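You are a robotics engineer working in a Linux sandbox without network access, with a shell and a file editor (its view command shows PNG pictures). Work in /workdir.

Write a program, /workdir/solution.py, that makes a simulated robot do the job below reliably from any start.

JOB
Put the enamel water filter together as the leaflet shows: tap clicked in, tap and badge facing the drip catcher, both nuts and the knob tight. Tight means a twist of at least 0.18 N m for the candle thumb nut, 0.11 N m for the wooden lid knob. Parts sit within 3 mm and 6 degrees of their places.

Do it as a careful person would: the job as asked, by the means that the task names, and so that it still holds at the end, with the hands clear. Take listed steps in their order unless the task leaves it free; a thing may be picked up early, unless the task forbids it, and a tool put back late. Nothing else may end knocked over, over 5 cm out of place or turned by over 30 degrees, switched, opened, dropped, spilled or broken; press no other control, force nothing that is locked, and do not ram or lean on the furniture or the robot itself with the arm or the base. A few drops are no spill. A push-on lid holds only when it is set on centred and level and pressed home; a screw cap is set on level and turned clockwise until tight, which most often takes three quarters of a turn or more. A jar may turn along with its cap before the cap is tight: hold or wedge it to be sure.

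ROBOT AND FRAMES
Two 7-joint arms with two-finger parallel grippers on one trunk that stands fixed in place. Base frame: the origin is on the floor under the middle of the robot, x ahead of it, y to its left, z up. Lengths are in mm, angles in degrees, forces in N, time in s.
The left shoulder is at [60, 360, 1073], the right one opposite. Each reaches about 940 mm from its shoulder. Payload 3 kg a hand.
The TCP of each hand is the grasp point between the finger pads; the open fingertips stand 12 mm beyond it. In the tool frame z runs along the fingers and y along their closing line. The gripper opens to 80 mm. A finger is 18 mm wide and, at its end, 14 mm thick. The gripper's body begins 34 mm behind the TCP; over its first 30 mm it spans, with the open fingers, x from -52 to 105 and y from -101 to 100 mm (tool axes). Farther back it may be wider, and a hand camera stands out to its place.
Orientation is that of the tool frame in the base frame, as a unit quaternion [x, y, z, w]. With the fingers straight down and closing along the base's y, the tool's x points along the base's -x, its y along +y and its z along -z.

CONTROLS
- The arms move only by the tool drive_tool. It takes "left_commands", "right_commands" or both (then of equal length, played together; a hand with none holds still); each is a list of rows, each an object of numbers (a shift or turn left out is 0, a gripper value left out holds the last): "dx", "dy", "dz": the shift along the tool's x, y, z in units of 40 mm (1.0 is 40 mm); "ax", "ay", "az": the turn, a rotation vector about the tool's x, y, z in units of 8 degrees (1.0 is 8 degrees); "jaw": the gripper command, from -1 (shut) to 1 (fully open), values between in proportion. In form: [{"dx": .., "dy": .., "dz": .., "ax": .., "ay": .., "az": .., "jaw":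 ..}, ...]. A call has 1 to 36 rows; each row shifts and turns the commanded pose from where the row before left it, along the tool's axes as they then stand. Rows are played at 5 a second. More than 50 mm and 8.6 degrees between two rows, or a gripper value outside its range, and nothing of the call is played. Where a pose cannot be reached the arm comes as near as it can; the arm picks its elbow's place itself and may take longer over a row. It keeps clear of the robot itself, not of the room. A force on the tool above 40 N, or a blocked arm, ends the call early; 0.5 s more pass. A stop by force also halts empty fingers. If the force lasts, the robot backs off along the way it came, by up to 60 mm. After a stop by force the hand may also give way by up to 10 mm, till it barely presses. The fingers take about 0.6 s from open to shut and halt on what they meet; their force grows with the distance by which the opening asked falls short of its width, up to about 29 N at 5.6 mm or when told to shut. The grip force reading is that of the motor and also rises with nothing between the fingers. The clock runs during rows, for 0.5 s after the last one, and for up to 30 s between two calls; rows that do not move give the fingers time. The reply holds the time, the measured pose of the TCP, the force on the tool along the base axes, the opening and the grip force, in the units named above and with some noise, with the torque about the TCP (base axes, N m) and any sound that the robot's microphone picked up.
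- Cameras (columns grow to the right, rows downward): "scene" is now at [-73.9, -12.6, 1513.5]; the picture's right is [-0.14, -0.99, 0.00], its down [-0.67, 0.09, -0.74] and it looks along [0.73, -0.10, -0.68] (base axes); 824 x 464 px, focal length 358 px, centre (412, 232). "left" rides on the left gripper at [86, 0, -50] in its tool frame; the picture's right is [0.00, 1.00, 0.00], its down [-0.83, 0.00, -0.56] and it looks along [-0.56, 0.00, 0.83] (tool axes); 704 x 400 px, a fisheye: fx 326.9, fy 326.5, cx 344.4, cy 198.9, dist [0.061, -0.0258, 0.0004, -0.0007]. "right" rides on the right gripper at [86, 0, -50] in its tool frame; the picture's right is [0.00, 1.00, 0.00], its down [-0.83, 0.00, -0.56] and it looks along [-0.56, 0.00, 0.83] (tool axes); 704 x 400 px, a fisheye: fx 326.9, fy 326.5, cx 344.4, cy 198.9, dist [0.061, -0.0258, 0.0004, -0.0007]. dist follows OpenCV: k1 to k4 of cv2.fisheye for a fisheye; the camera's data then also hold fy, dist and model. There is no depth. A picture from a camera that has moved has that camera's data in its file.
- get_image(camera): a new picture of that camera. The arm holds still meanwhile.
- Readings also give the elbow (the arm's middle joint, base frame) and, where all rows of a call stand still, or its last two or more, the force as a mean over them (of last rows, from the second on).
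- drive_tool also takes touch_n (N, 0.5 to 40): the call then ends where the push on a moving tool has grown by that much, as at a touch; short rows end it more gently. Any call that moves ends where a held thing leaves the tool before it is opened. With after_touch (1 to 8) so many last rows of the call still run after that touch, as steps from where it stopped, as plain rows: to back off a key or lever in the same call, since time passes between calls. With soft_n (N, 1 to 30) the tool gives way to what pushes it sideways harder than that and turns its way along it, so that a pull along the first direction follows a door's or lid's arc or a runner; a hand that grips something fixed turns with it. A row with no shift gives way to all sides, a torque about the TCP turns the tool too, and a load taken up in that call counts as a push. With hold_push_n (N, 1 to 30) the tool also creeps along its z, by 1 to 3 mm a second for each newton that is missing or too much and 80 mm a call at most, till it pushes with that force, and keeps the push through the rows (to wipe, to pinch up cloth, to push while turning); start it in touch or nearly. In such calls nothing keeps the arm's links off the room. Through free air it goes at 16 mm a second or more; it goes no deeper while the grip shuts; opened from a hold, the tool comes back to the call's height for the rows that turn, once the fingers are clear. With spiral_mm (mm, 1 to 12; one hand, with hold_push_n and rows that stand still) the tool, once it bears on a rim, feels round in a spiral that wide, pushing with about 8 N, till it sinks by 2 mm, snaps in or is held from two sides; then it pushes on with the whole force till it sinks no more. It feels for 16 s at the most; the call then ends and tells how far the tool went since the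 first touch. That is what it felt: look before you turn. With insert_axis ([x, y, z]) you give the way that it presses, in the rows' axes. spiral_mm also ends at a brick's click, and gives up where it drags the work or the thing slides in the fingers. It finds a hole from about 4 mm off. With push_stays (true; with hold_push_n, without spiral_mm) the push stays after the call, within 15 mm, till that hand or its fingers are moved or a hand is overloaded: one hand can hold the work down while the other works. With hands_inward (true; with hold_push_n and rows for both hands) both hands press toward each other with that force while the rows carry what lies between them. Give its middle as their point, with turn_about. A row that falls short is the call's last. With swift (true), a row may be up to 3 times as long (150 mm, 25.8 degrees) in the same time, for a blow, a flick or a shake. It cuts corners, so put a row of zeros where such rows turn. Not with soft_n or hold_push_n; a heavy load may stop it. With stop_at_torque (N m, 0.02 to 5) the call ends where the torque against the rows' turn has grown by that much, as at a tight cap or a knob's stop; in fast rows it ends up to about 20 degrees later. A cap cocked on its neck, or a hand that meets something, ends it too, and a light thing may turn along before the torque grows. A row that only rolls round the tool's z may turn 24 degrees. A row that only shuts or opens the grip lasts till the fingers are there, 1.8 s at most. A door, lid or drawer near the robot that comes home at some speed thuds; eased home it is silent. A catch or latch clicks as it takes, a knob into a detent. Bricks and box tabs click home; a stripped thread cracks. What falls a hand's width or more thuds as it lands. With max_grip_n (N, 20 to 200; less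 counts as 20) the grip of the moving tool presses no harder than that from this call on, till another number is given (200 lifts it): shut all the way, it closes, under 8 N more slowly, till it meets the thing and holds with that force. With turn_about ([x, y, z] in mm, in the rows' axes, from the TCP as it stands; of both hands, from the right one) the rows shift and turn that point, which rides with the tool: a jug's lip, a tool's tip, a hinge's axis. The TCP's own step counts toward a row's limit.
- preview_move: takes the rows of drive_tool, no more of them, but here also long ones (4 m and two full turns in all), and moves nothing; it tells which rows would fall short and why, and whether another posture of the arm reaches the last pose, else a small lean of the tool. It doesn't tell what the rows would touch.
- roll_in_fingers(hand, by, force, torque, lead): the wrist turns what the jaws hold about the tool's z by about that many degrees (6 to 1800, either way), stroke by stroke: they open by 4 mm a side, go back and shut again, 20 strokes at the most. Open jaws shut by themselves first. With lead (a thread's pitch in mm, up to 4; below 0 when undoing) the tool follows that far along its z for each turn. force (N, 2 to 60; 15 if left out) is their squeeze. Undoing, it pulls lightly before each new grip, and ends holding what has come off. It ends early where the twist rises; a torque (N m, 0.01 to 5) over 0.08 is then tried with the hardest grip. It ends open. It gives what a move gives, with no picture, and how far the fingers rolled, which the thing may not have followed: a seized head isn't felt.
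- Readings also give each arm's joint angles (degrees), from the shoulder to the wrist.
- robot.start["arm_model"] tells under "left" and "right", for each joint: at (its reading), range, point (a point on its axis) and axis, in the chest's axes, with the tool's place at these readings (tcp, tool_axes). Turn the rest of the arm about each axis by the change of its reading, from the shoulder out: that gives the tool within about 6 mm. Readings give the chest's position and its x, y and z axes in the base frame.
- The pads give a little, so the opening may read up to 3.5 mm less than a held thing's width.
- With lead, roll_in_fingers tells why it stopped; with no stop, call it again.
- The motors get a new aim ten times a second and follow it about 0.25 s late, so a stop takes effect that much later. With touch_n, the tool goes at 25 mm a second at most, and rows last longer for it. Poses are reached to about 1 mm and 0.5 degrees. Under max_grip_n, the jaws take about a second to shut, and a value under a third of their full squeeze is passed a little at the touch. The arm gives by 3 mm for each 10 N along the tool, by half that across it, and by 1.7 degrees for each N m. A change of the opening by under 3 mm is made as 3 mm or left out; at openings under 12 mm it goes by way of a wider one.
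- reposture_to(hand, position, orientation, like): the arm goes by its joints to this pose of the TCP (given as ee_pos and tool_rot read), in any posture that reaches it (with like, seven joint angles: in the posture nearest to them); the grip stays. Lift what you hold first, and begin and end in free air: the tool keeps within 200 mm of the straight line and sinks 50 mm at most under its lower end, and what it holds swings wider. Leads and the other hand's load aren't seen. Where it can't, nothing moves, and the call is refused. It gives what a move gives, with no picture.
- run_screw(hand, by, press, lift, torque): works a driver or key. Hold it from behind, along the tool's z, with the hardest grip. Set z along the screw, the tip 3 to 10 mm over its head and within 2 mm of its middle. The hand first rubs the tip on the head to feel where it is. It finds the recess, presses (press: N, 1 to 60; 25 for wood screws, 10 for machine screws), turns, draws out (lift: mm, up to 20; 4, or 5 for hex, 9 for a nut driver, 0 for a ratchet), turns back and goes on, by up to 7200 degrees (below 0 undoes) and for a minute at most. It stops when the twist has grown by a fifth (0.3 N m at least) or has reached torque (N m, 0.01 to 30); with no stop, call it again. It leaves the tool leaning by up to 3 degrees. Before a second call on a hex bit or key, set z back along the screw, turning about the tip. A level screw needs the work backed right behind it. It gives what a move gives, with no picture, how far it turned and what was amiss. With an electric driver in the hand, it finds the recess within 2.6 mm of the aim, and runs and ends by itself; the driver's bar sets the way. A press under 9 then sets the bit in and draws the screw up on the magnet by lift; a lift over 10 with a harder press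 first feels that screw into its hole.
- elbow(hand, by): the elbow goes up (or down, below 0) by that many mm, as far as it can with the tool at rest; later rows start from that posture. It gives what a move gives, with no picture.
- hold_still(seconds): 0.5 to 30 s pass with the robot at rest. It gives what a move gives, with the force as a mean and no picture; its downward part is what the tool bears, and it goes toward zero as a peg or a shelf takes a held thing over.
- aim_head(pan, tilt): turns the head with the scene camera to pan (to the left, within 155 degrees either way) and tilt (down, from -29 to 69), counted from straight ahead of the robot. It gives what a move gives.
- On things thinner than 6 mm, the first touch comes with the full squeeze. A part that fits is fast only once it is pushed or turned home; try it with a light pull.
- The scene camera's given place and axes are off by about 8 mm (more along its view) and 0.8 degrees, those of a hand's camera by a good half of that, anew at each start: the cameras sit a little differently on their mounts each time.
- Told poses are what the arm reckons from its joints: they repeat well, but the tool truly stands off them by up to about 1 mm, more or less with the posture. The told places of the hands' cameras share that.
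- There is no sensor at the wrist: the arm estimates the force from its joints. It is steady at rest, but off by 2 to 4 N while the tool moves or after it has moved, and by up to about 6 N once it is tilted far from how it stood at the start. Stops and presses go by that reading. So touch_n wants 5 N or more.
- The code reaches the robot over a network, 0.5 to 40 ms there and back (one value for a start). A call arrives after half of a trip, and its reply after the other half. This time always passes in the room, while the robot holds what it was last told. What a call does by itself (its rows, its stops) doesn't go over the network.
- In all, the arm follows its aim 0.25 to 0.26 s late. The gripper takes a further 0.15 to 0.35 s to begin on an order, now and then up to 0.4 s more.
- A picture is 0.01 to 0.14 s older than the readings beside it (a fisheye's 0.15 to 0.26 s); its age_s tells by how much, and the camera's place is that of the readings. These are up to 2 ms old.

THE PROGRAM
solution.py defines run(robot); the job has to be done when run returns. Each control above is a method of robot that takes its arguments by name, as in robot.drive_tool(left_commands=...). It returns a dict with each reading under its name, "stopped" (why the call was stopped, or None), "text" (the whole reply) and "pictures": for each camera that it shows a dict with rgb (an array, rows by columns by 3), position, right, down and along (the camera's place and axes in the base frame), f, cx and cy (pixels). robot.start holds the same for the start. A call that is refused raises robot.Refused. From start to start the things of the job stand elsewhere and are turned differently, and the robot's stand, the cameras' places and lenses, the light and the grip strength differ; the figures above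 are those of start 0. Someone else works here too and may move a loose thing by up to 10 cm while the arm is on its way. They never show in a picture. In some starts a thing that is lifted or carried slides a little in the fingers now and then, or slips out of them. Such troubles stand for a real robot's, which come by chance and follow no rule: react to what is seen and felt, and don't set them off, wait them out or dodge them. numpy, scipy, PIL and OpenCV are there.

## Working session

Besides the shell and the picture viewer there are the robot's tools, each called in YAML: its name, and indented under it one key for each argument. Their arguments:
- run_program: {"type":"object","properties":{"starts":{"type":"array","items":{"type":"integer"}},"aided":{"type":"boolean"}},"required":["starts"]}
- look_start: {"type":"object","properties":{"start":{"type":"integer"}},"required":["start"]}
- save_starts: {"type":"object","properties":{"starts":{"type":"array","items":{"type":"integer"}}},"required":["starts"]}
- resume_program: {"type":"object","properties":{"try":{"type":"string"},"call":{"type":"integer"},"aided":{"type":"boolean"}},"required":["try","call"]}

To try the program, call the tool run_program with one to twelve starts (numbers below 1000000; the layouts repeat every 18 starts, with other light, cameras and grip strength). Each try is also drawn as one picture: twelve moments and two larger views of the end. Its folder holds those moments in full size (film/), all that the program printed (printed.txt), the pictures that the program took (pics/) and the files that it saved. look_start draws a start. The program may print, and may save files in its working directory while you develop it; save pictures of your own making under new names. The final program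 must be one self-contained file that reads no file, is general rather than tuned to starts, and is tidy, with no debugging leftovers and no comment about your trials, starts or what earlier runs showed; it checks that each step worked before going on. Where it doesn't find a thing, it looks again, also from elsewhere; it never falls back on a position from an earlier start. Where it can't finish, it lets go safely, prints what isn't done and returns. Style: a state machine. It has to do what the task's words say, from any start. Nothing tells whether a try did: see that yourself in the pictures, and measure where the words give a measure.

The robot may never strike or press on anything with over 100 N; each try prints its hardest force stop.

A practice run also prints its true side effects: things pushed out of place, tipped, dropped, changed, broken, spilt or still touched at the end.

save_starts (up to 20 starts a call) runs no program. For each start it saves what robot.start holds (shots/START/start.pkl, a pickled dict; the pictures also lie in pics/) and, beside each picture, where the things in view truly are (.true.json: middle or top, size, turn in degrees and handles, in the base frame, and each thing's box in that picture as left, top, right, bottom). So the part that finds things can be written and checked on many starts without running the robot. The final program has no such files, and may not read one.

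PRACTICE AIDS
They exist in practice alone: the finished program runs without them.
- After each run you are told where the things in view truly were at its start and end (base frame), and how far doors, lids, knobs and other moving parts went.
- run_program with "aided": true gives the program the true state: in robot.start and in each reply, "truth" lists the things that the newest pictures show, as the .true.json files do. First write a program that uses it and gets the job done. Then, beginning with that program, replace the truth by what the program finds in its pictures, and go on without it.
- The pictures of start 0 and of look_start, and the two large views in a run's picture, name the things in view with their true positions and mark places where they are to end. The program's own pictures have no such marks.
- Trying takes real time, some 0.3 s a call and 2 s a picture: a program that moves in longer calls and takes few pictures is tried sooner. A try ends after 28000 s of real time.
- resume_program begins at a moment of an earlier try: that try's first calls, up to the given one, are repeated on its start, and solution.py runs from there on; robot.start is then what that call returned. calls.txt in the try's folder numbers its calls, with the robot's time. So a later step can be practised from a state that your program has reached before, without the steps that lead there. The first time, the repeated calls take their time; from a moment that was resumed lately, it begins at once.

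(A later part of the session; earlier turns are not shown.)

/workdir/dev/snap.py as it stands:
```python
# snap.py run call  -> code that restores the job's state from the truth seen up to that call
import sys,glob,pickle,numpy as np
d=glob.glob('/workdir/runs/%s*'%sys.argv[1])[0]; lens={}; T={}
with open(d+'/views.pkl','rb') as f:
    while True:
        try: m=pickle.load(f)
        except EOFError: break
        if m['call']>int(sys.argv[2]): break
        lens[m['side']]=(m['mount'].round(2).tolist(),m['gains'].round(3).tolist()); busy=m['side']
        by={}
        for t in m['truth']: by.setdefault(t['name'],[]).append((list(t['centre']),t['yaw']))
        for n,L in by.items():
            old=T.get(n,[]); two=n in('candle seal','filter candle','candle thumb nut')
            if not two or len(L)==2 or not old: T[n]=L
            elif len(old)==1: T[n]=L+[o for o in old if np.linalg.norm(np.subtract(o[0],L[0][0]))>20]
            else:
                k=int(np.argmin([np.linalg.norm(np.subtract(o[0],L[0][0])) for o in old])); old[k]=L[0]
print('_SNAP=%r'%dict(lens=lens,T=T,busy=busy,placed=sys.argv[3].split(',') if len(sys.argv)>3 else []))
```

View /workdir/pics/o.png

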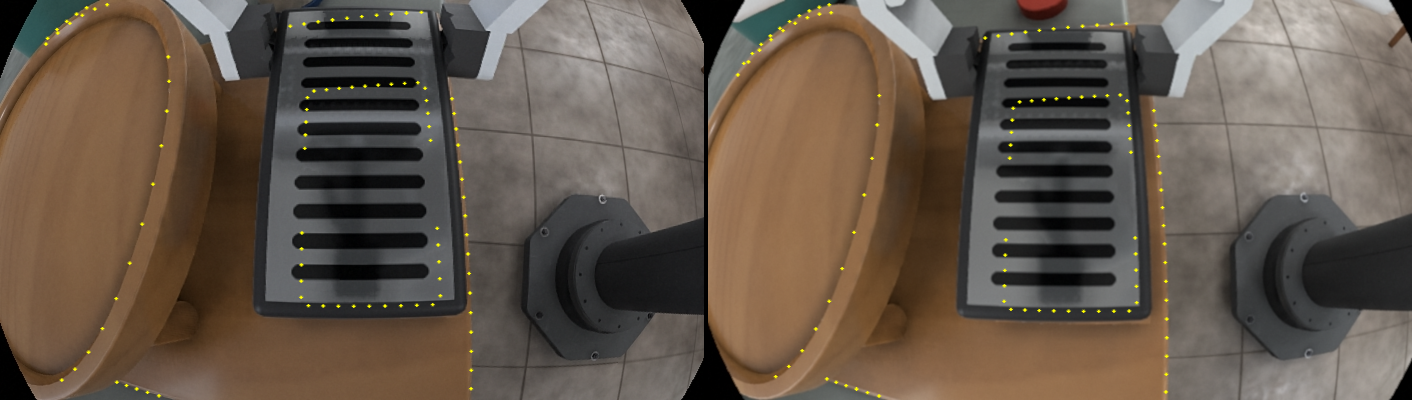

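```bash
cd /workdir && wc -l src/*.py dev/debug.py && cat mk.sh res.sh && cat src/a_geom.py src/b_view.py
```

```text
   98 src/a_geom.py
  313 src/b_view.py
  265 src/c_parts.py
  189 src/d_find.py
  156 src/e_arm.py
  139 src/f_plan.py
  241 src/g_work.py
  407 src/h_job.py
   97 dev/debug.py
 1905 total
#!/bin/sh
cat src/[a-z]_*.py "$@" > solution.py
#!/bin/sh
# res.sh run call placed [experiment]
cd /workdir; python3 dev/snap.py $1 $2 $3 > /tmp/snap_.py; ./mk.sh dev/debug.py /tmp/snap_.py $4
"""Puts the enamel water filter together, in the order of its leaflet."""
import collections
import contextlib
import functools
import itertools

import cv2
import numpy as np
from scipy import ndimage
from scipy.spatial.transform import Rotation

X, Y, Z = np.eye(3)
TABLE = 730.0


class Setback(Exception):
    """A step did not work out; its text says what was seen or felt."""


# ---------------------------------------------------------------- geometry

def unit(v):
    v = np.asarray(v, float)
    return v / np.maximum(np.linalg.norm(v, axis=-1, keepdims=True), 1e-12)


def dot(a, b):
    return np.sum(a * b, axis=-1)


def turn(axis, degrees=1.0):
    return Rotation.from_rotvec(np.asarray(axis, float) * degrees, degrees=True).as_matrix()


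def wrap(degrees):
    return (degrees + 180.0) % 360.0 - 180.0


def heading(degrees):
    a = np.radians(degrees)
    return np.stack([np.cos(a), np.sin(a), np.zeros_like(a)], axis=-1)


def azimuth(v):
    return np.degrees(np.arctan2(v[1], v[0]))


def flat(v):
    """Length of v's horizontal part."""
    return float(np.hypot(v[0], v[1]))


def at_height(p, z):
    return np.array([p[0], p[1], z], float)


class Pose:
    """A rigid frame: place p and rotation R."""

    def __init__(self, p, R=None):
        self.p = np.array(p, float)
        self.R = np.eye(3) if R is None else np.array(R, float)

    @classmethod
    def level(cls, p, yaw=0.0):
        return cls(p, turn(Z, yaw))

    def __matmul__(self, other):
        return Pose(self(other.p), self.R @ other.R)

    def __call__(self, points):
        return np.asarray(points, float) @ self.R.T + self.p

    def inverse(self):
        return Pose(-self.R.T @ self.p, self.R.T)

    def shifted(self, shift):
        return Pose(self.p + shift, self.R)

    def nudged(self, step, frame=None):
        """Shifted by step[:3] and turned by step[3:] in a frame (by default a level one at p)."""
        frame = frame or Pose(self.p)
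        return frame @ Pose(step[:3], turn(step[3:])) @ frame.inverse() @ self

    def distance_to(self, other):
        return float(np.linalg.norm(self.p - other.p))

    def angle_to(self, other):
        return np.degrees(Rotation.from_matrix(self.R.T @ other.R).magnitude())

    @property
    def yaw(self):
        return azimuth(self.R[:, 0])

    @property
    def tilt(self):
        return np.degrees(np.arccos(np.clip(self.R[2, 2], -1, 1)))


# ---------------------------------------------------------------- pictures

CAMERA_ON_TOOL = np.array([86.0, 0.0, -50.0])
CELL = 3.0
GRID = np.stack(np.meshgrid(np.arange(470, 1050, CELL), np.arange(-780, 780, CELL), TABLE, indexing="ij"), -1)[:, :, 0]
DARK, LIGHT, RED, BLUE, TEAL, WOOD, PALE, ANY = range(8)
CHANNELS = np.array([[-.33, -.33, -.33], [.33, .33, .33], [1, -.5, -.5], [-.7, -.3, 1],
                     [-1, .6, .4], [1, 0, -1], [1, 0, 0], [0, 0, 0]], np.float32)
HUES = {RED: (2, 15, 0.45), WOOD: (25, 14, 0.3), BLUE: (225, 22, 0.35), TEAL: (178, 22, 0.18)}


class Lens:
    """What has been learnt about one hand camera: its mount and its colour cast."""

    def __init__(self):
        self.mount = np.zeros(6)
        self.gains = np.ones(3, np.float32)


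class View:
    """One picture of a hand camera, with the tool's pose and opening at that moment."""

    def __init__(self, picture, lens, tool, opening):
        self.rgb = np.asarray(picture["rgb"], np.float32)
        self.lens, self.tool, self.opening = lens, tool, opening
        u, _, vt = np.linalg.svd(np.array([picture[k] for k in ("right", "down", "along")], float))
        self.seat = Pose(CAMERA_ON_TOOL, tool.R.T @ (u @ vt).T)
        self.focal = np.array([picture["f"], picture.get("fy", picture["f"])], float)
        self.centre = np.array([picture["cx"], picture["cy"]], float)
        self.dist = np.array(picture["dist"], float)
        self.size = np.array(self.rgb.shape[1::-1])

    def masks(self):
        """How much each pixel looks like each colour, from 0 to 1; the fingers look like none."""
        hsv = cv2.cvtColor(cv2.GaussianBlur(self.rgb * self.lens.gains, (0, 0), 0.8), cv2.COLOR_RGB2HSV)
        hue, saturation, value = cv2.split(hsv)
        masks = {colour: np.clip((width - np.abs(wrap(hue - middle))) / 4, 0, 1) * (value > 25)
                 * np.clip((saturation - least) / 0.1, 0, 1)
                 for colour, (middle, width, least) in HUES.items()}
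        around = cv2.morphologyEx(value, cv2.MORPH_CLOSE, np.ones((25, 25), np.uint8))
        dark = np.clip((0.82 - value / (around + 1)) / 0.25, 0, 1) * (saturation < 0.45)
        masks[DARK] = cv2.morphologyEx(dark, cv2.MORPH_CLOSE, np.ones((7, 7), np.uint8))
        masks[PALE] = (cv2.blur(saturation, (5, 5)) < 0.085) & (value > 40)
        coarse = np.stack(np.meshgrid(*[np.arange(1.5, side, 4) for side in self.size]), -1)
        seen = cv2.resize(self.sees(self.pose.p + 500 * self.rays(coarse)).astype(np.uint8), self.size)
        return {colour: (mask * seen).astype(np.float32) for colour, mask in masks.items()}

    def overhead(self, colour, height):
        """A colour's mask as seen from straight above, on a level plane over the table."""
        return self.sample(self.masks[colour], self.project(GRID + Z * height))

    def balance(self):
        """Sets the lens's gains so that the table comes out grey."""
        patch = np.stack(np.meshgrid(np.arange(560, 950, 8), np.arange(-400, 600, 8), TABLE), -1)[:, :, 0]
        colours = self.sample(self.rgb, self.project(patch))[self.sees(patch)]
        table = np.median(colours[np.ptp(colours, axis=1) < 0.25 * colours.max(1)], 0)
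        self.lens.gains = (table.mean() / table).astype(np.float32)

    @property
    def pose(self):
        return self.tool @ self.seat @ Pose(self.lens.mount[:3], turn(self.lens.mount[3:]))

    def _stretch(self, angle):
        k, a = self.dist, angle * angle
        return 1 + a * (k[0] + a * (k[1] + a * (k[2] + a * k[3])))

    def project(self, points):
        q = self.pose.inverse()(points)
        r = np.maximum(np.hypot(q[..., 0], q[..., 1]), 1e-9)
        angle = np.minimum(np.arctan2(r, q[..., 2]), 1.5)
        return self.centre + self.focal * q[..., :2] * (angle * self._stretch(angle) / r)[..., None]

    def rays(self, pixels):
        xy = (np.asarray(pixels, float) - self.centre) / self.focal
        r = angle = np.linalg.norm(xy, axis=-1)
        for _ in range(8):
            angle = r / self._stretch(angle)
        local = np.concatenate([unit(xy) * np.sin(angle)[..., None], np.cos(angle)[..., None]], -1)
        return local @ self.pose.R.T

    def on_plane(self, pixels, z):
        rays, eye = self.rays(pixels), self.pose.p
        return eye + rays * ((z - eye[2]) / np.minimum(rays[..., 2], -1e-3))[..., None]

    def sample(self, image, pixels):
        grid = np.asarray(pixels, np.float32)
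        rows = grid.reshape(-1, grid.shape[-2], 2)
        out = cv2.remap(image, rows, None, cv2.INTER_LINEAR, borderMode=cv2.BORDER_REPLICATE)
        return out.reshape(grid.shape[:-1] + image.shape[2:])

    def sees(self, points, screens=()):
        """Which points are in the picture, behind no finger and no cup (foot, radius, height)."""
        points = np.asarray(points, float)
        pixels, eye = self.project(points), self.pose.p
        seen = np.all((pixels > 3) & (pixels < self.size - 4), -1)
        seen &= np.linalg.norm((pixels - self.centre) / self.focal, axis=-1) < 1.08
        to_tool = self.tool.inverse()
        start, span = to_tool(eye), (points - eye) @ self.tool.R
        span = np.where(np.abs(span) < 1e-9, 1e-9, span)
        half = self.opening / 2
        for side in (1, -1):
            for low, high in (([-10.5, half - 1.5, -9], [10.5, half + 17, 13.5]),
                              ([-13, half + 3, -36], [13, half + 30, -5]), ([-20, 0, -90], [20, 103, -33])):
                ends = (np.array([low, high]) * [1, side, 1] - start) / span[..., None, :]
                enter, leave = ends.min(-2).max(-1), ends.max(-2).min(-1)
                seen &= ~((enter < leave) & (enter < 1) & (leave > 0))
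        span = points - eye
        rise = np.where(np.abs(span[..., 2]) < 1e-9, 1e-9, span[..., 2])
        for foot, radius, height in screens:
            off = eye - foot
            a, b = dot(span[..., :2], span[..., :2]) + 1e-9, span[..., :2] @ off[:2]
            root = b * b - a * (off[:2] @ off[:2] - radius ** 2)
            near, far = ((-b + s * np.sqrt(np.maximum(root, 0))) / a for s in (-1, 1))
            floor = -off[2] / rise
            hidden = (near < floor) & (floor < far) & (0 < floor) & (floor < 0.99)
            for share in (near, far):
                hidden |= (np.abs(off[2] + share * rise - height / 2) < height / 2) & (0 < share) & (share < 0.99)
            seen &= ~(hidden & (root > 0))
        return seen


# ---------------------------------------------------------------- edge models

class Shape:
    """The edges of a part in its own frame.

    An outline lies between two faces and counts where just one of them shows. A mark
    lies on one face. The named colour channel is higher inside the edge than outside.
    cups (foot, radius, height) are the part's upright round walls, which hide what is behind them.
    """

    def __init__(self, *cups):
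        self.rows, self.cups = np.zeros((0, 15)), cups

    def screens(self, pose):
        return [(pose(foot), radius, height) for foot, radius, height in self.cups]

    def _add(self, points, tangents, first, second, fillet, channel, outline):
        vectors = np.broadcast_arrays(points, unit(tangents), first, second)
        numbers = np.tile([fillet, channel, outline], (len(points), 1))
        self.rows = np.vstack([self.rows, np.hstack(vectors + (numbers,))])
        return self

    @staticmethod
    def _circle(radius, z, count):
        out = heading(np.arange(count) * 360.0 / count)
        return out * radius + Z * z, np.cross(Z, out), out

    def rim(self, radius, z, up, channel, fillet=0.0, count=48):
        """Outline of a cylinder's upper (up=1) or lower (up=-1) end."""
        points, tangents, out = self._circle(radius - fillet, z - up * fillet, count)
        return self._add(points, tangents, up * Z, out, fillet, channel, True)

    def ring(self, radius, z, outward, channel, fillet=0.0, count=48):
        """A circle seen from above; its outside is outward (1) or inward (-1)."""
        points, tangents, out = self._circle(radius, z, count)
        return self._add(points, tangents, Z, outward * out, fillet, channel, False)

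    @staticmethod
    def _line(a, b, step):
        a, b = np.array(a, float), np.array(b, float)
        count = max(2, round(np.linalg.norm(b - a) / step))
        return a + np.outer((np.arange(count) + 0.5) / count, b - a), b - a

    def rod(self, a, b, radius, channel, step=3.0):
        """Both flanks of a round bar."""
        points, tangent = self._line(a, b, step)
        for side in (1, -1):
            self._add(points, side * tangent, 0 * Z, 0 * Z, radius, channel, False)
        return self

    def mark(self, a, b, face, outward, channel, step=3.0):
        return self._add(*self._line(a, b, step), face, outward, 0.0, channel, False)

    def loop(self, points, faces, channel):
        """A closed mark through points that run anticlockwise as seen from the faces' side."""
        tangents = np.roll(points, -1, 0) - np.roll(points, 1, 0)
        return self._add(points, tangents, faces, unit(np.cross(tangents, faces)), 0.0, channel, False)

    def box(self, low, high, channel, fillet=0.0, step=4.0, skip=()):
        """Outline of a box, without the edges of the faces in skip, given as (axis, side)."""
        ends = np.array([np.add(low, fillet), np.subtract(high, fillet)])
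        for along, sides in itertools.product(range(3), itertools.product((0, 1), repeat=2)):
            faces = list(zip([k for k in range(3) if k != along], sides))
            if any(face in skip for face in faces):
                continue
            a, b = ends.copy()
            for axis, side in faces:
                a[axis] = b[axis] = ends[side, axis]
            normals = [np.eye(3)[axis] * (2 * side - 1) for axis, side in faces]
            self._add(*self._line(a, b, step), *normals, fillet, channel, True)
        return self

    def join(self, other, pose=Pose([0, 0, 0])):
        rows = other.rows.copy()
        rows[:, :12] = (rows[:, :12].reshape(-1, 3) @ pose.R.T).reshape(-1, 12)
        rows[:, :3] += pose.p
        self.rows = np.vstack([self.rows, rows])
        return self

    def contour(self, eye):
        """Points, outward normals and channels of the edges as seen from eye (own frame)."""
        points, tangents, first, second = (self.rows[:, k:k + 3] for k in (0, 3, 6, 9))
        fillet, channel, outline = self.rows[:, 12], self.rows[:, 13], self.rows[:, 14] > 0
        sight = unit(eye - points)
        a, b = dot(first, sight), dot(second, sight)
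        shown = np.where(outline, a * b < 0, (a > 0.12) | ~first.any(1))
        normals = unit(np.cross(tangents, sight))
        hint = np.where(outline[:, None], first + second, second)
        normals *= np.where(dot(normals, hint) < 0, -1, 1)[:, None]
        across = np.cross(tangents, normals)
        lean = fillet / np.maximum(np.abs(dot(across, eye - points)), fillet + 1e-6)
        across *= np.sign(dot(across, sight))[:, None]
        touch = normals * np.sqrt(1 - lean ** 2)[:, None] + across * lean[:, None]
        points = points + touch * fillet[:, None]
        return points[shown], normals[shown], channel[shown].astype(int)


class Match:
    """The edges of a shape found in one view, each within reach pixels of its model point.

    Where the shape is nearer than the fingers, pixels count as they would at the fingers.
    """

    def __init__(self, shape, pose, view, reach, screens=()):
        points, normals, channel = shape.contour(pose.inverse()(view.pose.p))
        if pose is not view.tool:
            seen = view.sees(pose(points), [*screens, *shape.screens(pose)])
            points, normals, channel = points[seen], normals[seen], channel[seen]
        self.view, self.expected = view, len(points)
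        self.points, self.pixels, self.normals = np.zeros((0, 3)), np.zeros((0, 2)), np.zeros((0, 2))
        if not self.expected:
            return
        pixels = view.project(pose(points))
        along = np.cross(normals @ pose.R.T, unit(pose(points) - view.pose.p))
        tangent = unit(view.project(pose(points) + 0.1 * along) - pixels)
        outward = tangent[:, ::-1] * [1, -1]
        outward *= np.sign(dot(outward, view.project(pose(points + 0.1 * normals)) - pixels))[:, None]
        outward *= np.maximum(100 / np.linalg.norm(pose(points) - view.pose.p, axis=1), 1)[:, None]
        steps = np.arange(-reach - 2.0, reach + 2.1, 0.5)
        line = pixels[:, None] + steps[None, :, None] * outward[:, None]
        strips = [view.sample(view.rgb, line + s * tangent[:, None]) for s in (-1, 0, 1)]
        colours = np.mean(strips, 0) * view.lens.gains
        fall = -2 * ndimage.gaussian_filter1d(colours, 1.4, axis=1, order=1, mode="nearest")
        strength = np.where((channel == ANY)[:, None], np.linalg.norm(fall, axis=2) / 1.7,
                            dot(fall, CHANNELS[channel][:, None]))
        score = strength * np.exp(-0.5 * (steps / (reach + 1.0)) ** 2)
        peaks = (strength >= np.roll(strength, 1, 1)) & (strength >= np.roll(strength, -1, 1))
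        score[~peaks | (np.abs(steps) > reach)] = 0
        best, each = np.clip(score.argmax(1), 1, len(steps) - 2), np.arange(len(points))
        before, peak, after = (strength[each, best + k] for k in (-1, 0, 1))
        offset = steps[best] + 0.25 * (before - after) / np.minimum(before - 2 * peak + after, -1e-6)
        found = (score.max(1) > 0) & (peak > 1.5 + 0.012 * colours.mean((1, 2)))
        self.points, self.normals = points[found], (outward / dot(outward, outward)[:, None])[found]
        self.pixels = (pixels + offset[:, None] * outward)[found]

    def errors(self, pose):
        return dot(self.view.project(pose(self.points)) - self.pixels, self.normals)

    def slopes(self, pose, about):
        """How the errors change as the shape is nudged: shifted, and turned about a point."""
        points = pose(self.points)
        pixels = self.view.project(points[:, None] + 0.01 * np.vstack([np.zeros(3), np.eye(3)]))
        shift = dot(pixels[:, 1:] - pixels[:, :1], self.normals[:, None]) / 0.01
        return np.hstack([shift, np.radians(np.cross(points - about, shift))])


class Fit:
    """A fitted pose; support is the share of the expected edge points that lie on an edge."""

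    def __init__(self, pose, matches):
        self.pose = pose
        self.expected = sum(m.expected for m in matches)
        self.hits = sum(int(np.sum(np.abs(m.errors(pose)) < 1.2)) for m in matches)
        self.support = self.hits / max(self.expected, 1)
        self.merit = self.hits - 0.5 * self.expected

    @property
    def good(self):
        return self.support > 0.6 and self.hits >= 12


def robust_step(slopes, errors, scale, values, spread):
    """One Gauss-Newton step that makes little of errors beyond scale."""
    weighted = slopes / (1 + (errors / scale) ** 2)[:, None]
    prior = 1 / np.asarray(spread, float) ** 2
    return -np.linalg.solve(weighted.T @ slopes + np.diag(prior), weighted.T @ errors + prior * values)


SLIDE = (50, 50, 0, 0, 0, 0)
SLIDE_TURN = (50, 50, 0, 0, 0, 50)


def fit(shape, pose, views, spread=SLIDE, reaches=(10, 5, 2.5, 2), screens=(), frame=None):
    """Moves pose until the shape's edges lie on those of the views.

    spread tells how far each shift (mm) and turn (degrees) in frame is likely to go; 0 holds it.
    """
    frame = frame or Pose(pose.p)
    free, step, matches = np.flatnonzero(spread), np.zeros(6), []
    for reach in reaches:
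        matches = [Match(shape, pose.nudged(step, frame), view, reach, screens) for view in views]
        if sum(len(m.points) for m in matches) < 6:
            break
        for scale in (reach, reach / 2, reach / 4):
            moved = pose.nudged(step, frame)
            slopes = np.vstack([m.slopes(moved, frame(step[:3])) for m in matches])
            slopes = (slopes.reshape(-1, 3) @ frame.R).reshape(-1, 6)[:, free]
            errors = np.concatenate([m.errors(moved) for m in matches])
            step[free] += robust_step(slopes, errors, scale, step[free], np.array(spread)[free])
    return Fit(pose.nudged(step, frame), matches)
```

```bash
cd /workdir && cat src/c_parts.py src/d_find.py
```

```text
# ---------------------------------------------------------------- the parts

DOWN = np.diag([-1.0, 1.0, -1.0])
RIM_RADIUS, POT_HEIGHT, ROD_OFFSET, ROD_TOP = 83.6, 120.0, 39.0, 108.0
SEAT, FRAME = np.array([42.8, 0, 66.0]), np.array([-102.7, 0, 14.0])
STEM_HEIGHT, SOCKET_MOUTH = 34.2, 104.4
POT_WALL = (0 * Z, 83.0, 116.0)
HUNG = (1, 1, 3, 3, 2, 1)


def hand(p, yaw, lean=(0, 0, 0)):
    """A tool pose with the fingers down, then swung by |lean| degrees toward lean.

    At yaw 0 the fingers close along the base's y and the camera looks along its x.
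    """
    return Pose(p, turn(np.cross(lean, Z)) @ turn(Z, yaw) @ DOWN)


def hand_angles(pose):
    """The yaw and lean of hand() for a tool pose."""
    fingers = pose.R[:, 2]
    lean = unit(at_height(fingers, 0)) * np.degrees(np.arctan2(flat(fingers), -fingers[2]))
    return azimuth((turn(np.cross(Z, lean)) @ pose.R @ DOWN)[:, 0]), lean


def pinch(p, yaw, lean=0.0):
    """A tool pose whose fingers close along a level line."""
    return hand(p, yaw, lean * heading(yaw))


def outside(*excess):
    """Signed distance to a solid, from the excess over each of its bounds."""
    excess = np.stack(excess)
    return np.linalg.norm(np.maximum(excess, 0), axis=0) + np.minimum(excess.max(0), 0)


class Drum:
    """An upright cylinder or tube."""

    def __init__(self, radius, low, high, bore=-1e3, x=0.0, y=0.0):
        self.radius, self.low, self.high, self.bore, self.centre = radius, low, high, bore, [x, y, 0]

    def distance(self, points):
        r, z = np.linalg.norm((points - self.centre)[:, :2], axis=1), points[:, 2]
        return outside(np.maximum(r - self.radius, self.bore - r), np.maximum(self.low - z, z - self.high))

    def cloud(self):
        ring = heading(np.linspace(0, 360, 8 + int(self.radius / 4), endpoint=False)) * self.radius
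        heights = np.linspace(self.low, self.high, 2 + int((self.high - self.low) / 40))
        core = Z * heights.mean() + X * max(self.bore + self.radius, 0) / 2
        return np.vstack([ring + Z * z for z in heights] + [core]) + self.centre


class Block:
    def __init__(self, low, high):
        self.low, self.high = np.array(low, float), np.array(high, float)

    def distance(self, points):
        return outside(*np.maximum(self.low - points, points - self.high).T)

    def cloud(self):
        spans = [np.linspace(a, b, 2 + int((b - a) / 30)) for a, b in zip(self.low, self.high)]
        return np.array([*itertools.product(*spans), (self.low + self.high) / 2])


def annulus(inner, outer, centre=0.0):
    return lambda x, y: (np.hypot(x - centre, y) >= inner) & (np.hypot(x - centre, y) <= outer)


def oblong(half_x, half_y, hole=(0, 0), centre=0.0):
    return lambda x, y: ((np.abs(x - centre) <= half_x) & (np.abs(y) <= half_y)
                         & ((np.abs(x - centre) >= hole[0]) | (np.abs(y) >= hole[1])))


class Kind:
    """What all parts of one kind share. Its frame has the origin under the part's middle.

    patches (colour, height, weight, region) tell how it looks from afar, at each of yaws; shape
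    holds its edges and solids its bulk. grips are tool poses on it and width is what the jaws read
    there. mark holds the edges that tell a pot's yaw, held those that show from a grip, and seat
    those by which the next part is aimed. play is how far it may slide and swing in the fingers.
    """

    def __init__(self, name, shape, solids, patches=(), yaws=(0,), grips=(), width=0.0,
                 mark=None, held=None, seat=None, play=(0.6, 0.3, 3, 1, 1, 0.3)):
        self.name, self.shape, self.solids, self.patches = name, shape, solids, patches
        self.yaws, self.grips, self.width = yaws, grips, width
        self.mark, self.held, self.seat, self.play = mark, held or shape, seat or shape, play
        self.cloud = np.vstack([solid.cloud() for solid in solids])
        self.radius, self.height = np.linalg.norm(self.cloud[:, :2], axis=1).max(), self.cloud[:, 2].max()
        self.round = len(yaws) == 1
        self.spread = SLIDE if self.round else SLIDE_TURN
        self.gape = min(width + 26, 70)

    def distance(self, pose, points):
        local = pose.inverse()(points)
        return np.min([solid.distance(local) for solid in self.solids], 0)


def round_grips(height, leans):
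    return [pinch(Z * max(height, 13.5 + abs(lean) / 12), yaw, lean)
            for yaw in range(0, 360, 15) for lean in leans]


def puck_kind(name, radius, height, hole, colour, width, grip_height):
    shape = Shape((0 * Z, radius - 1.5, height - 1)).rim(radius, height, 1, colour, 1.3).rim(radius, 0, -1, colour, 1.3)
    if hole:
        shape.ring(hole, height, -1, colour, count=12)
    patches = [(colour, height, 1, annulus(hole + 2, radius - 2)), (colour, height / 2, -1, annulus(25, 31))]
    return Kind(name, shape, [Drum(radius, 0, height)], patches, width=width, play=(0.4, 0.3, 3, 0, 0, 0),
                grips=round_grips(grip_height, (0, 20, -20, -35, -50)))


def candle_kind():
    shape = Shape((0 * Z, 21, 69)).rim(22.75, 72, 1, BLUE, 1).rim(22.75, 66, -1, BLUE, 1).rim(22.75, 0, -1, BLUE, 1)
    patches = [(BLUE, 72, 1, annulus(12, 21)), (BLUE, 69, -1, annulus(29, 35))]
    return Kind("filter candle", shape.ring(4.75, 72, -1, BLUE, count=12), [Drum(22.75, 0, 72)], patches,
                grips=round_grips(68, (0, 20, -20, 35, -35, -50)), width=42.7)


def pot_kind(name, foot, mark, extras, tips=Shape()):
    wall = (Z * (foot + 1), 84.3, 114 - foot)
    shape = Shape(wall).ring(83.65, 118.15, 1, DARK, 1.87, 60).ring(83.65, 118.15, -1, DARK, 1.87, 60)
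    held = Shape(POT_WALL).join(shape).rod(Z * 20, Z * 85, 84.7, TEAL, step=8).rim(84.5, foot, -1, TEAL, count=150)
    patches = [(DARK, 118, 1.3, annulus(81.5, 85.8)), (DARK, 118, -1, annulus(66, 76))]
    grips = [pinch(heading(side) * RIM_RADIUS + Z * height, side + way, lean)
             for side in range(0, 360, 15) for way in (90, -90)
             for lean, height in ((0, 100), (15, 102), (-15, 102), (30, 109), (-30, 109))]
    solids = [Drum(85.5, 0, POT_HEIGHT, 80), Drum(50, 0, 14)] + extras
    return Kind(name, shape, solids, patches, grips=grips, width=3.8, mark=mark, held=held,
                seat=Shape(wall).join(shape).join(tips), play=HUNG)


def tank_kind():
    socket = Shape().ring(12.9, SOCKET_MOUTH, 1, ANY, count=24).ring(8.8, SOCKET_MOUTH, -1, ANY, count=24)
    socket.rod(Z * 89, Z * 103, 12.9, ANY, step=2)
    mark = Shape(POT_WALL).join(socket, Pose(Z * STEM_HEIGHT, turn(Y, -90)))
    return pot_kind("tank", 1.8, mark, [Block([-SOCKET_MOUTH, -13, 21], [-85, 13, 47])])


def chamber_kind():
    around = np.radians(np.arange(0, 360, 9))
    out = heading(180 + 15.8 * np.cos(around))
    mark = Shape(POT_WALL).loop(out * 85.4 + np.outer(67.7 + 11.3 * np.sin(around), Z), out, PALE)
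    rods = Shape()
    for y in (ROD_OFFSET, -ROD_OFFSET):
        rods.rod([0, y, 60], [0, y, ROD_TOP - 1], 3.9, ANY, step=4)
    solids = [Drum(4, 0, ROD_TOP, y=y) for y in (ROD_OFFSET, -ROD_OFFSET)]
    return pot_kind("top chamber", 11, mark.join(rods), solids, rods)


def lid_kind():
    shape = Shape((Z * 9, 84, 3)).ring(85.2, 10, 1, TEAL, count=90)
    patches = [(TEAL, 14, 1.1, annulus(30, 80)), (TEAL, 10, -1, annulus(95, 105))]
    solids = [Drum(87, 0, 14), Drum(55, 0, 23), Drum(12, 0, 39), Drum(4, 0, 51)]
    return Kind("lid", shape, solids, patches, width=23.5, play=HUNG,
                grips=round_grips(40, (0, 10, 20, -10, -20, -30)))


def stand_kind():
    shape = Shape((at_height(SEAT, 55), 95, 16))
    shape.box([-142.5, -100.3, 0], [142.5, 100.3, 14.5], WOOD, 5, step=8, skip=[(0, 1)])
    seat = Shape().rim(97.2, 73.8, 1, WOOD, 1.4, 64).ring(90.5, 73.8, -1, LIGHT, count=48)
    shape.join(seat, Pose(at_height(SEAT, 0)))
    solids = [Block([-142.5, -100, 0], [142.5, 100, 14]), Drum(97.3, 54, 74, 87, x=SEAT[0]),
              Drum(88, 14, 66, x=SEAT[0])]
    for side in (1, -1):
        y, (front, back) = side * 46.8, FRAME[0] + np.array([-26.5, 26.5])
        shape.mark([front, y, 20.5], [back, y, 20.5], Z, -side * Y, LIGHT, step=6)
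        for x, inward in ((front, X), (back, -X)):
            shape.mark([x, y, 20.5], [x, side * 15, 20.5], Z, inward, LIGHT, step=6)
    patches = [(WOOD, 14, 0.5, oblong(138, 96)), (WOOD, 72, 0.6, annulus(0, 93, SEAT[0])),
               (WOOD, 7, -1.2, oblong(82, 124, (66, 108), -85))]
    grips = [pinch([-114, 0, 27.5], yaw) for yaw in (0, 180)]
    return Kind("stand", shape, solids, patches, range(-40, 41, 8), grips, 26)


def catcher_kind():
    shape = Shape().box([-24.8, -44.8, 0], [24.8, 44.8, 21.8], DARK, 2.8)
    corners = np.array([[21, 41, 22], [-21, 41, 22], [-21, -41, 22], [21, -41, 22]])
    for a, b, outward in zip(corners, np.roll(corners, -1, 0), (Y, -X, -Y, X)):
        shape.mark(a, b, Z, outward, LIGHT, step=5)
    patches = [(DARK, 11, 1.2, oblong(28, 48)), (DARK, 11, -1.2, oblong(46, 66, (37, 57)))]
    grips = [pinch([0, y, 25], yaw, lean) for y in (30, 0, -30) for yaw in (90, -90) for lean in (0, 20, -20, -35)]
    return Kind("drip catcher", shape, [Block([-25, -45, 0], [25, 45, 22])], patches, range(0, 180, 15),
                grips=grips, width=49.2)


def tap_kind():
    """The tap's origin lies where the table is under it as it lies on its rest, stem along x."""
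    stem = Shape().rod(Z * 13, Z * 26, 6.8, ANY, step=2).rim(6.8, 27.7, 1, ANY, 2, count=16)
    shape = Shape(([-20.5, 0, 45], 4.8, 29), ([-19.5, 0, 26], 9.5, 17), ([0, 0, 26], 9.5, 17))
    shape.box([-30, -11, 24], [10.3, 11, 44.4], ANY, 1.5, step=3, skip=[(2, 0)])
    shape.mark([-30, -8, 24], [-30, 8, 24], -X, -Z, ANY, step=2)
    shape.box([-24.5, -5.7, 49], [-16.4, 5.7, 75.1], DARK, 3.2, step=2, skip=[(2, 0)])
    shape.join(stem, Pose(Z * STEM_HEIGHT, turn(Y, 90)))
    patches = [(WOOD, 10, 1.0, oblong(24, 22, centre=-9)), (WOOD, 10, -1, annulus(50, 58, -9)),
               (DARK, 66, 0.5, annulus(0, 5, -20.5))]
    solids = [Block([-30, -12, 9], [11, 12, 45]), Block([-25, -6, 45], [-16, 6, 75]),
              Block([11, -7, 27], [28, 7, 41])]
    return Kind("tap", shape, solids, patches, range(0, 360, 15), width=23.8,
                grips=[pinch([-13, 0, 43.5], 0, lean) for lean in (20, 25, 30)])


def open_pads():
    """The edges of the black finger pads, in the frame of a fully open hand."""
    shape = Shape()
    for side in (np.array([1, 1, 1]), np.array([1, -1, 1])):
        for a, b, face, outward in (([8.7, 49.5, -4.1], [8.7, 49.4, 7.9], X, Y),
                                    ([-7.3, 48.55, -5.65], [6.7, 48.55, -5.65], -Z, Y),
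                                    ([8.7, 42, 9.45], [8.7, 48, 9.45], X, Z),
                                    ([-9.3, 42, -5.5], [-9.3, 47, -5.5], -Z, -X)):
            shape.mark(side * a, side * b, face, side * outward, DARK, step=2)
    return shape


PADS = open_pads()
STAND, CATCHER, TANK, TAP = stand_kind(), catcher_kind(), tank_kind(), tap_kind()
CHAMBER, CANDLE, LID = chamber_kind(), candle_kind(), lid_kind()
SEAL = puck_kind("candle seal", 16, 10, 4.5, RED, 28.6, 13.5)
NUT = puck_kind("thumb nut", 15, 14, 4.15, BLUE, 28.7, 16)
KNOB = puck_kind("lid knob", 15.8, 22, 0, WOOD, 31, 17)
REST = Kind("tap rest", Shape(), [Block([-33, -22, 0], [15, 22, 24])])


class Part:
    """One part: where it is, where it last stood on the table, and its place on the part that takes it.

    Once it is placed, it follows that part.
    """

    def __init__(self, kind, base=None, place=None):
        self.kind, self.base, self.place = kind, base, place
        self.placed, self._pose, self.source = False, None, None

    @property
    def pose(self):
        return self.base.pose @ self._pose if self.placed else self._pose

    @pose.setter
    def pose(self, pose):
        self._pose = self.base.pose.inverse() @ pose if self.placed else pose

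    def set(self, pose, placed):
        self.placed = placed
        self.pose = pose

    def stands_on(self, other):
        return self.placed and (self.base is other or self.base.stands_on(other))

    @property
    def goal(self):
        return self.base.pose @ self.place

    def distance(self, points):
        return self.kind.distance(self.pose, points)

    def gap(self, kind, pose):
        """The least distance to a part of that kind at that pose."""
        apart = flat(pose.p - self.pose.p) - kind.radius - self.kind.radius
        if apart > 80:
            return apart
        return min(self.distance(pose(kind.cloud)).min(), kind.distance(pose, self.pose(self.kind.cloud)).min())


# ---------------------------------------------------------------- finding parts

@functools.cache
def stencil(region, yaw):
    """A patch's region, turned by yaw, as a filter that takes the mean over it."""
    x, y = np.meshgrid(*[np.arange(-70, 71) * CELL] * 2, indexing="ij")
    c, s, _ = heading(yaw)
    inside = region(c * x + s * y, c * y - s * x)
    reach = np.abs(np.argwhere(inside) - 70).max()
    return (inside / inside.sum())[70 - reach:71 + reach, 70 - reach:71 + reach].astype(np.float32)


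def guesses(kind, view, count):
    """The poses on the table at which the kind's colour patches suit a view best."""
    planes = [(weight * view.overhead(colour, height), region) for colour, height, weight, region in kind.patches]
    scores = np.array([sum(cv2.filter2D(plane, -1, stencil(region, yaw), borderType=cv2.BORDER_CONSTANT)
                           for plane, region in planes) for yaw in kind.yaws])
    for _ in range(count):
        k, i, j = np.unravel_index(scores.argmax(), scores.shape)
        if scores[k, i, j] < 0.35:
            return
        yield Pose.level(GRID[i, j], kind.yaws[k])
        near = int(np.clip(kind.radius / 2, 15, 40) / CELL)
        alike = np.abs(wrap(np.array(kind.yaws) - kind.yaws[k])) < 20
        scores[alike, max(i - near, 0):i + near + 1, max(j - near, 0):j + near + 1] = 0


def find_mark(kind, pose, views, screens):
    """Fits a pot's yaw by its mark. Where none shows, the mark is taken to be on the hidden side."""
    yaws = np.arange(0, 360, 4)
    poses = [Pose.level(pose.p, yaw) for yaw in yaws]
    matches = [[Match(kind.mark, p, view, 4, screens) for view in views] for p in poses]
    merits = np.array([sum(len(m.points) - 0.5 * m.expected for m in each) for each in matches])
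    merits += 0.1 * ndimage.gaussian_filter1d(merits, 8, mode="wrap")
    peaks = np.flatnonzero(merits == ndimage.maximum_filter1d(merits, 5, mode="wrap"))
    fits = [fit(kind.mark, poses[k], views, (1, 1, 0, 0, 0, 5), (5, 3, 2), screens)
            for k in peaks[np.argsort(-merits[peaks])][:5]]
    best = max(fits, key=lambda found: found.merit)
    best.pose = Pose.level(pose.p, best.pose.yaw)
    return best


def landmarks(views):
    """Sightings (part, view, its pose in that view alone) of the plainest parts, each seen often."""
    sightings = []
    for kind in (TANK, LID, STAND, CANDLE, SEAL, NUT, KNOB):
        seen = {}
        for view in views:
            for guess in guesses(kind, view, 3):
                found = fit(kind.shape, guess, [view], kind.spread, (8, 6, 4, 2))
                if found.good and found.hits >= 20:
                    part = next((p for p in seen if p.pose.distance_to(found.pose) < 28), None) or Part(kind)
                    part.pose = part.pose or found.pose
                    seen.setdefault(part, {})[view] = found.pose
        sightings += [(part, *item) for part in seen if len(seen[part]) >= 3 for item in seen[part].items()]
    return sightings


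def calibrate(sightings):
    """Fits the cameras' mounts to the sightings and to the hands' own open pads.

    Each view may also be off a little by itself, as the told poses of an arm are.
    """
    parts = list({part: None for part, _, _ in sightings})
    views = list({view: None for _, view, _ in sightings})
    lenses = list({view.lens: None for view in views})
    blocks = {item: slice(6 * k, 6 * k + 6) for k, item in enumerate(lenses + parts + views)}
    spread = np.concatenate([[8, 8, 8, 1, 1, 1]] * len(lenses) + [[0.6] * 3 + [0.04] * 3] * len(views))
    spread = np.insert(spread, 6 * len(lenses), np.concatenate([part.kind.spread for part in parts]) + 1e-4)
    origins = {part: part.pose for part in parts} | {view: view.tool for view in views}
    values = np.zeros(len(spread))

    def equations(part, match):
        view, rows = match.view, np.zeros((len(match.points), len(values)))
        pose = part.pose if part else view.tool
        rows[:, blocks[view.lens]] = -(match.slopes(pose, view.pose.p).reshape(-1, 3) @ view.pose.R).reshape(-1, 6)
        if part:
            rows[:, blocks[part]] = match.slopes(pose, pose.p)
            rows[:, blocks[view]] = -match.slopes(pose, view.tool.p)
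        return np.c_[rows, match.errors(pose)]

    for reach in (None, 5, 3, 2):
        matches = [(part, Match(part.kind.shape, part.pose if reach else pose, view, reach or 2))
                   for part, view, pose in sightings]
        matches += [(None, Match(PADS, view.tool, view, 2 * reach)) for view in views if reach]
        for scale in (reach, reach / 3, 0.5) if reach else (30, 10, 4, 2, 1):
            rows = np.vstack([equations(part, match) for part, match in matches])
            values += robust_step(rows[:, :-1], rows[:, -1], scale, values, spread)
            for lens in lenses:
                lens.mount = values[blocks[lens]].copy()
            for part in parts:
                part.pose = origins[part].nudged(values[blocks[part]])
            for view in views:
                view.tool = origins[view].nudged(values[blocks[view]])


class Scene:
    """All parts as they were last seen, and where the table is bare."""

    def __init__(self):
        self.stand, self.rest = Part(STAND), Part(REST)
        self.catcher, self.tank = Part(CATCHER, self.stand, Pose(FRAME)), Part(TANK, self.stand, Pose(SEAT))
        self.tap = Part(TAP, self.tank, Pose([-118.3, 0, 0]))
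        self.chamber = Part(CHAMBER, self.tank, Pose(Z * 110))
        self.seals, self.candles = ([Part(kind, self.chamber, Pose([0, y, z])) for y in (ROD_OFFSET, -ROD_OFFSET)]
                                    for kind, z in ((SEAL, 14), (CANDLE, 24)))
        self.nuts = [Part(NUT, candle, Pose(Z * CANDLE.height)) for candle in self.candles]
        self.lid = Part(LID, self.chamber, Pose(Z * 113))
        self.knob = Part(KNOB, self.lid, Pose(Z * 40))
        self.parts = [self.tank, self.chamber, self.stand, self.lid, *self.candles, self.knob,
                      *self.nuts, *self.seals, self.catcher, self.tap]
        self.bare = np.zeros(GRID.shape[:2], bool)

    def known(self, *but):
        return [part for part in (*self.parts, self.rest) if part.pose and part not in but]

    def screens(self, *but):
        return [screen for part in self.known(*but) for screen in part.kind.shape.screens(part.pose)]

    def sight(self, part, views, shape=None, spread=None, frame=None):
        """Fits the part near its known pose. Its height may give a little, as the camera's is unsure."""
        spread = spread or (10, 10, 1.5, 0, 0, 0 if part.kind.round else 10)
        nearest = min(view.pose.distance_to(part.pose.shifted(Z * part.kind.height / 2)) for view in views)
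        reach = float(np.clip(1800 / nearest, 6, 16))
        return fit(shape or part.kind.shape, part.pose, views, spread, (reach, reach / 2, 3, 2),
                   self.screens(part), frame)

    def follow(self, part, views, shape=None):
        """Brings the part's pose up to date if it is near where it was; tells whether it is."""
        found = self.sight(part, views, shape)
        if found.good:
            part.pose = Pose.level(at_height(found.pose.p, part.pose.p[2]), found.pose.yaw)
        return found.good

    def search(self, part, views, within=np.inf):
        """Seeks the part on the table where no other part is; tells whether it was found."""
        kind, others, screens = part.kind, self.known(part, self.rest), self.screens(part)

        def possible(pose):
            return ((not part.pose or flat(pose.p - part.pose.p) < within)
                    and all(other.gap(kind, pose) > -4 for other in others if not other.stands_on(part)))

        tried, fits = [], []
        for guess in itertools.chain(*[guesses(kind, view, 4) for view in views]):
            if possible(guess) and not any(guess.distance_to(t) < 8 and guess.angle_to(t) < 10 for t in tried):
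                tried.append(guess)
                fits.append(fit(kind.shape, guess, views, kind.spread, (10, 5, 3, 2), screens))
        best = max((f for f in fits if f.good and possible(f.pose)), key=lambda f: f.merit, default=None)
        if best:
            yaw = part.pose.yaw if kind.round and part.pose else best.pose.yaw
            part.set(Pose.level(best.pose.p, yaw), False)
        return bool(best)

    def notice(self, view, *but):
        """Seeks the loose parts that this view should show and does not."""
        for part in self.known(self.rest, *but):
            if not part.placed:
                found = self.sight(part, [view])
                if found.expected >= 30 and found.support < 0.35:
                    self.search(part, [view], 130)

    def find_yaw(self, pot, views):
        """Sets a pot's yaw by its mark; tells whether the mark showed."""
        found = find_mark(pot.kind, pot.pose, views, self.screens(pot))
        pot.pose = found.pose
        return found.hits >= 20 and found.support > 0.5

    def take_stock(self, views):
        """Finds all loose parts in a survey's views; gives those that did not show."""
        first = not self.known()
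        if first:
            sightings = landmarks(views)
            if len(sightings) < 10:
                return self.parts
            calibrate(sightings)
        missing = [part for part in self.parts if not part.placed
                   and not (part.pose and self.follow(part, views)) and not self.search(part, views)]
        pots = [pot for pot in (self.tank, self.chamber) if not pot.placed and pot not in missing]
        if len(pots) == 2:
            poses = [pot.pose for pot in pots]
            poses.sort(key=lambda pose: max(find_mark(CHAMBER, pose, views, ()).merit, 0))
            self.tank.pose, self.chamber.pose = poses
        for pot in pots:
            self.find_yaw(pot, views)
        self.rest.pose = self.rest.pose or self.tap.pose
        self.bare = np.max([view.overhead(PALE, 0) for view in views], 0) > 0.5
        return missing
```

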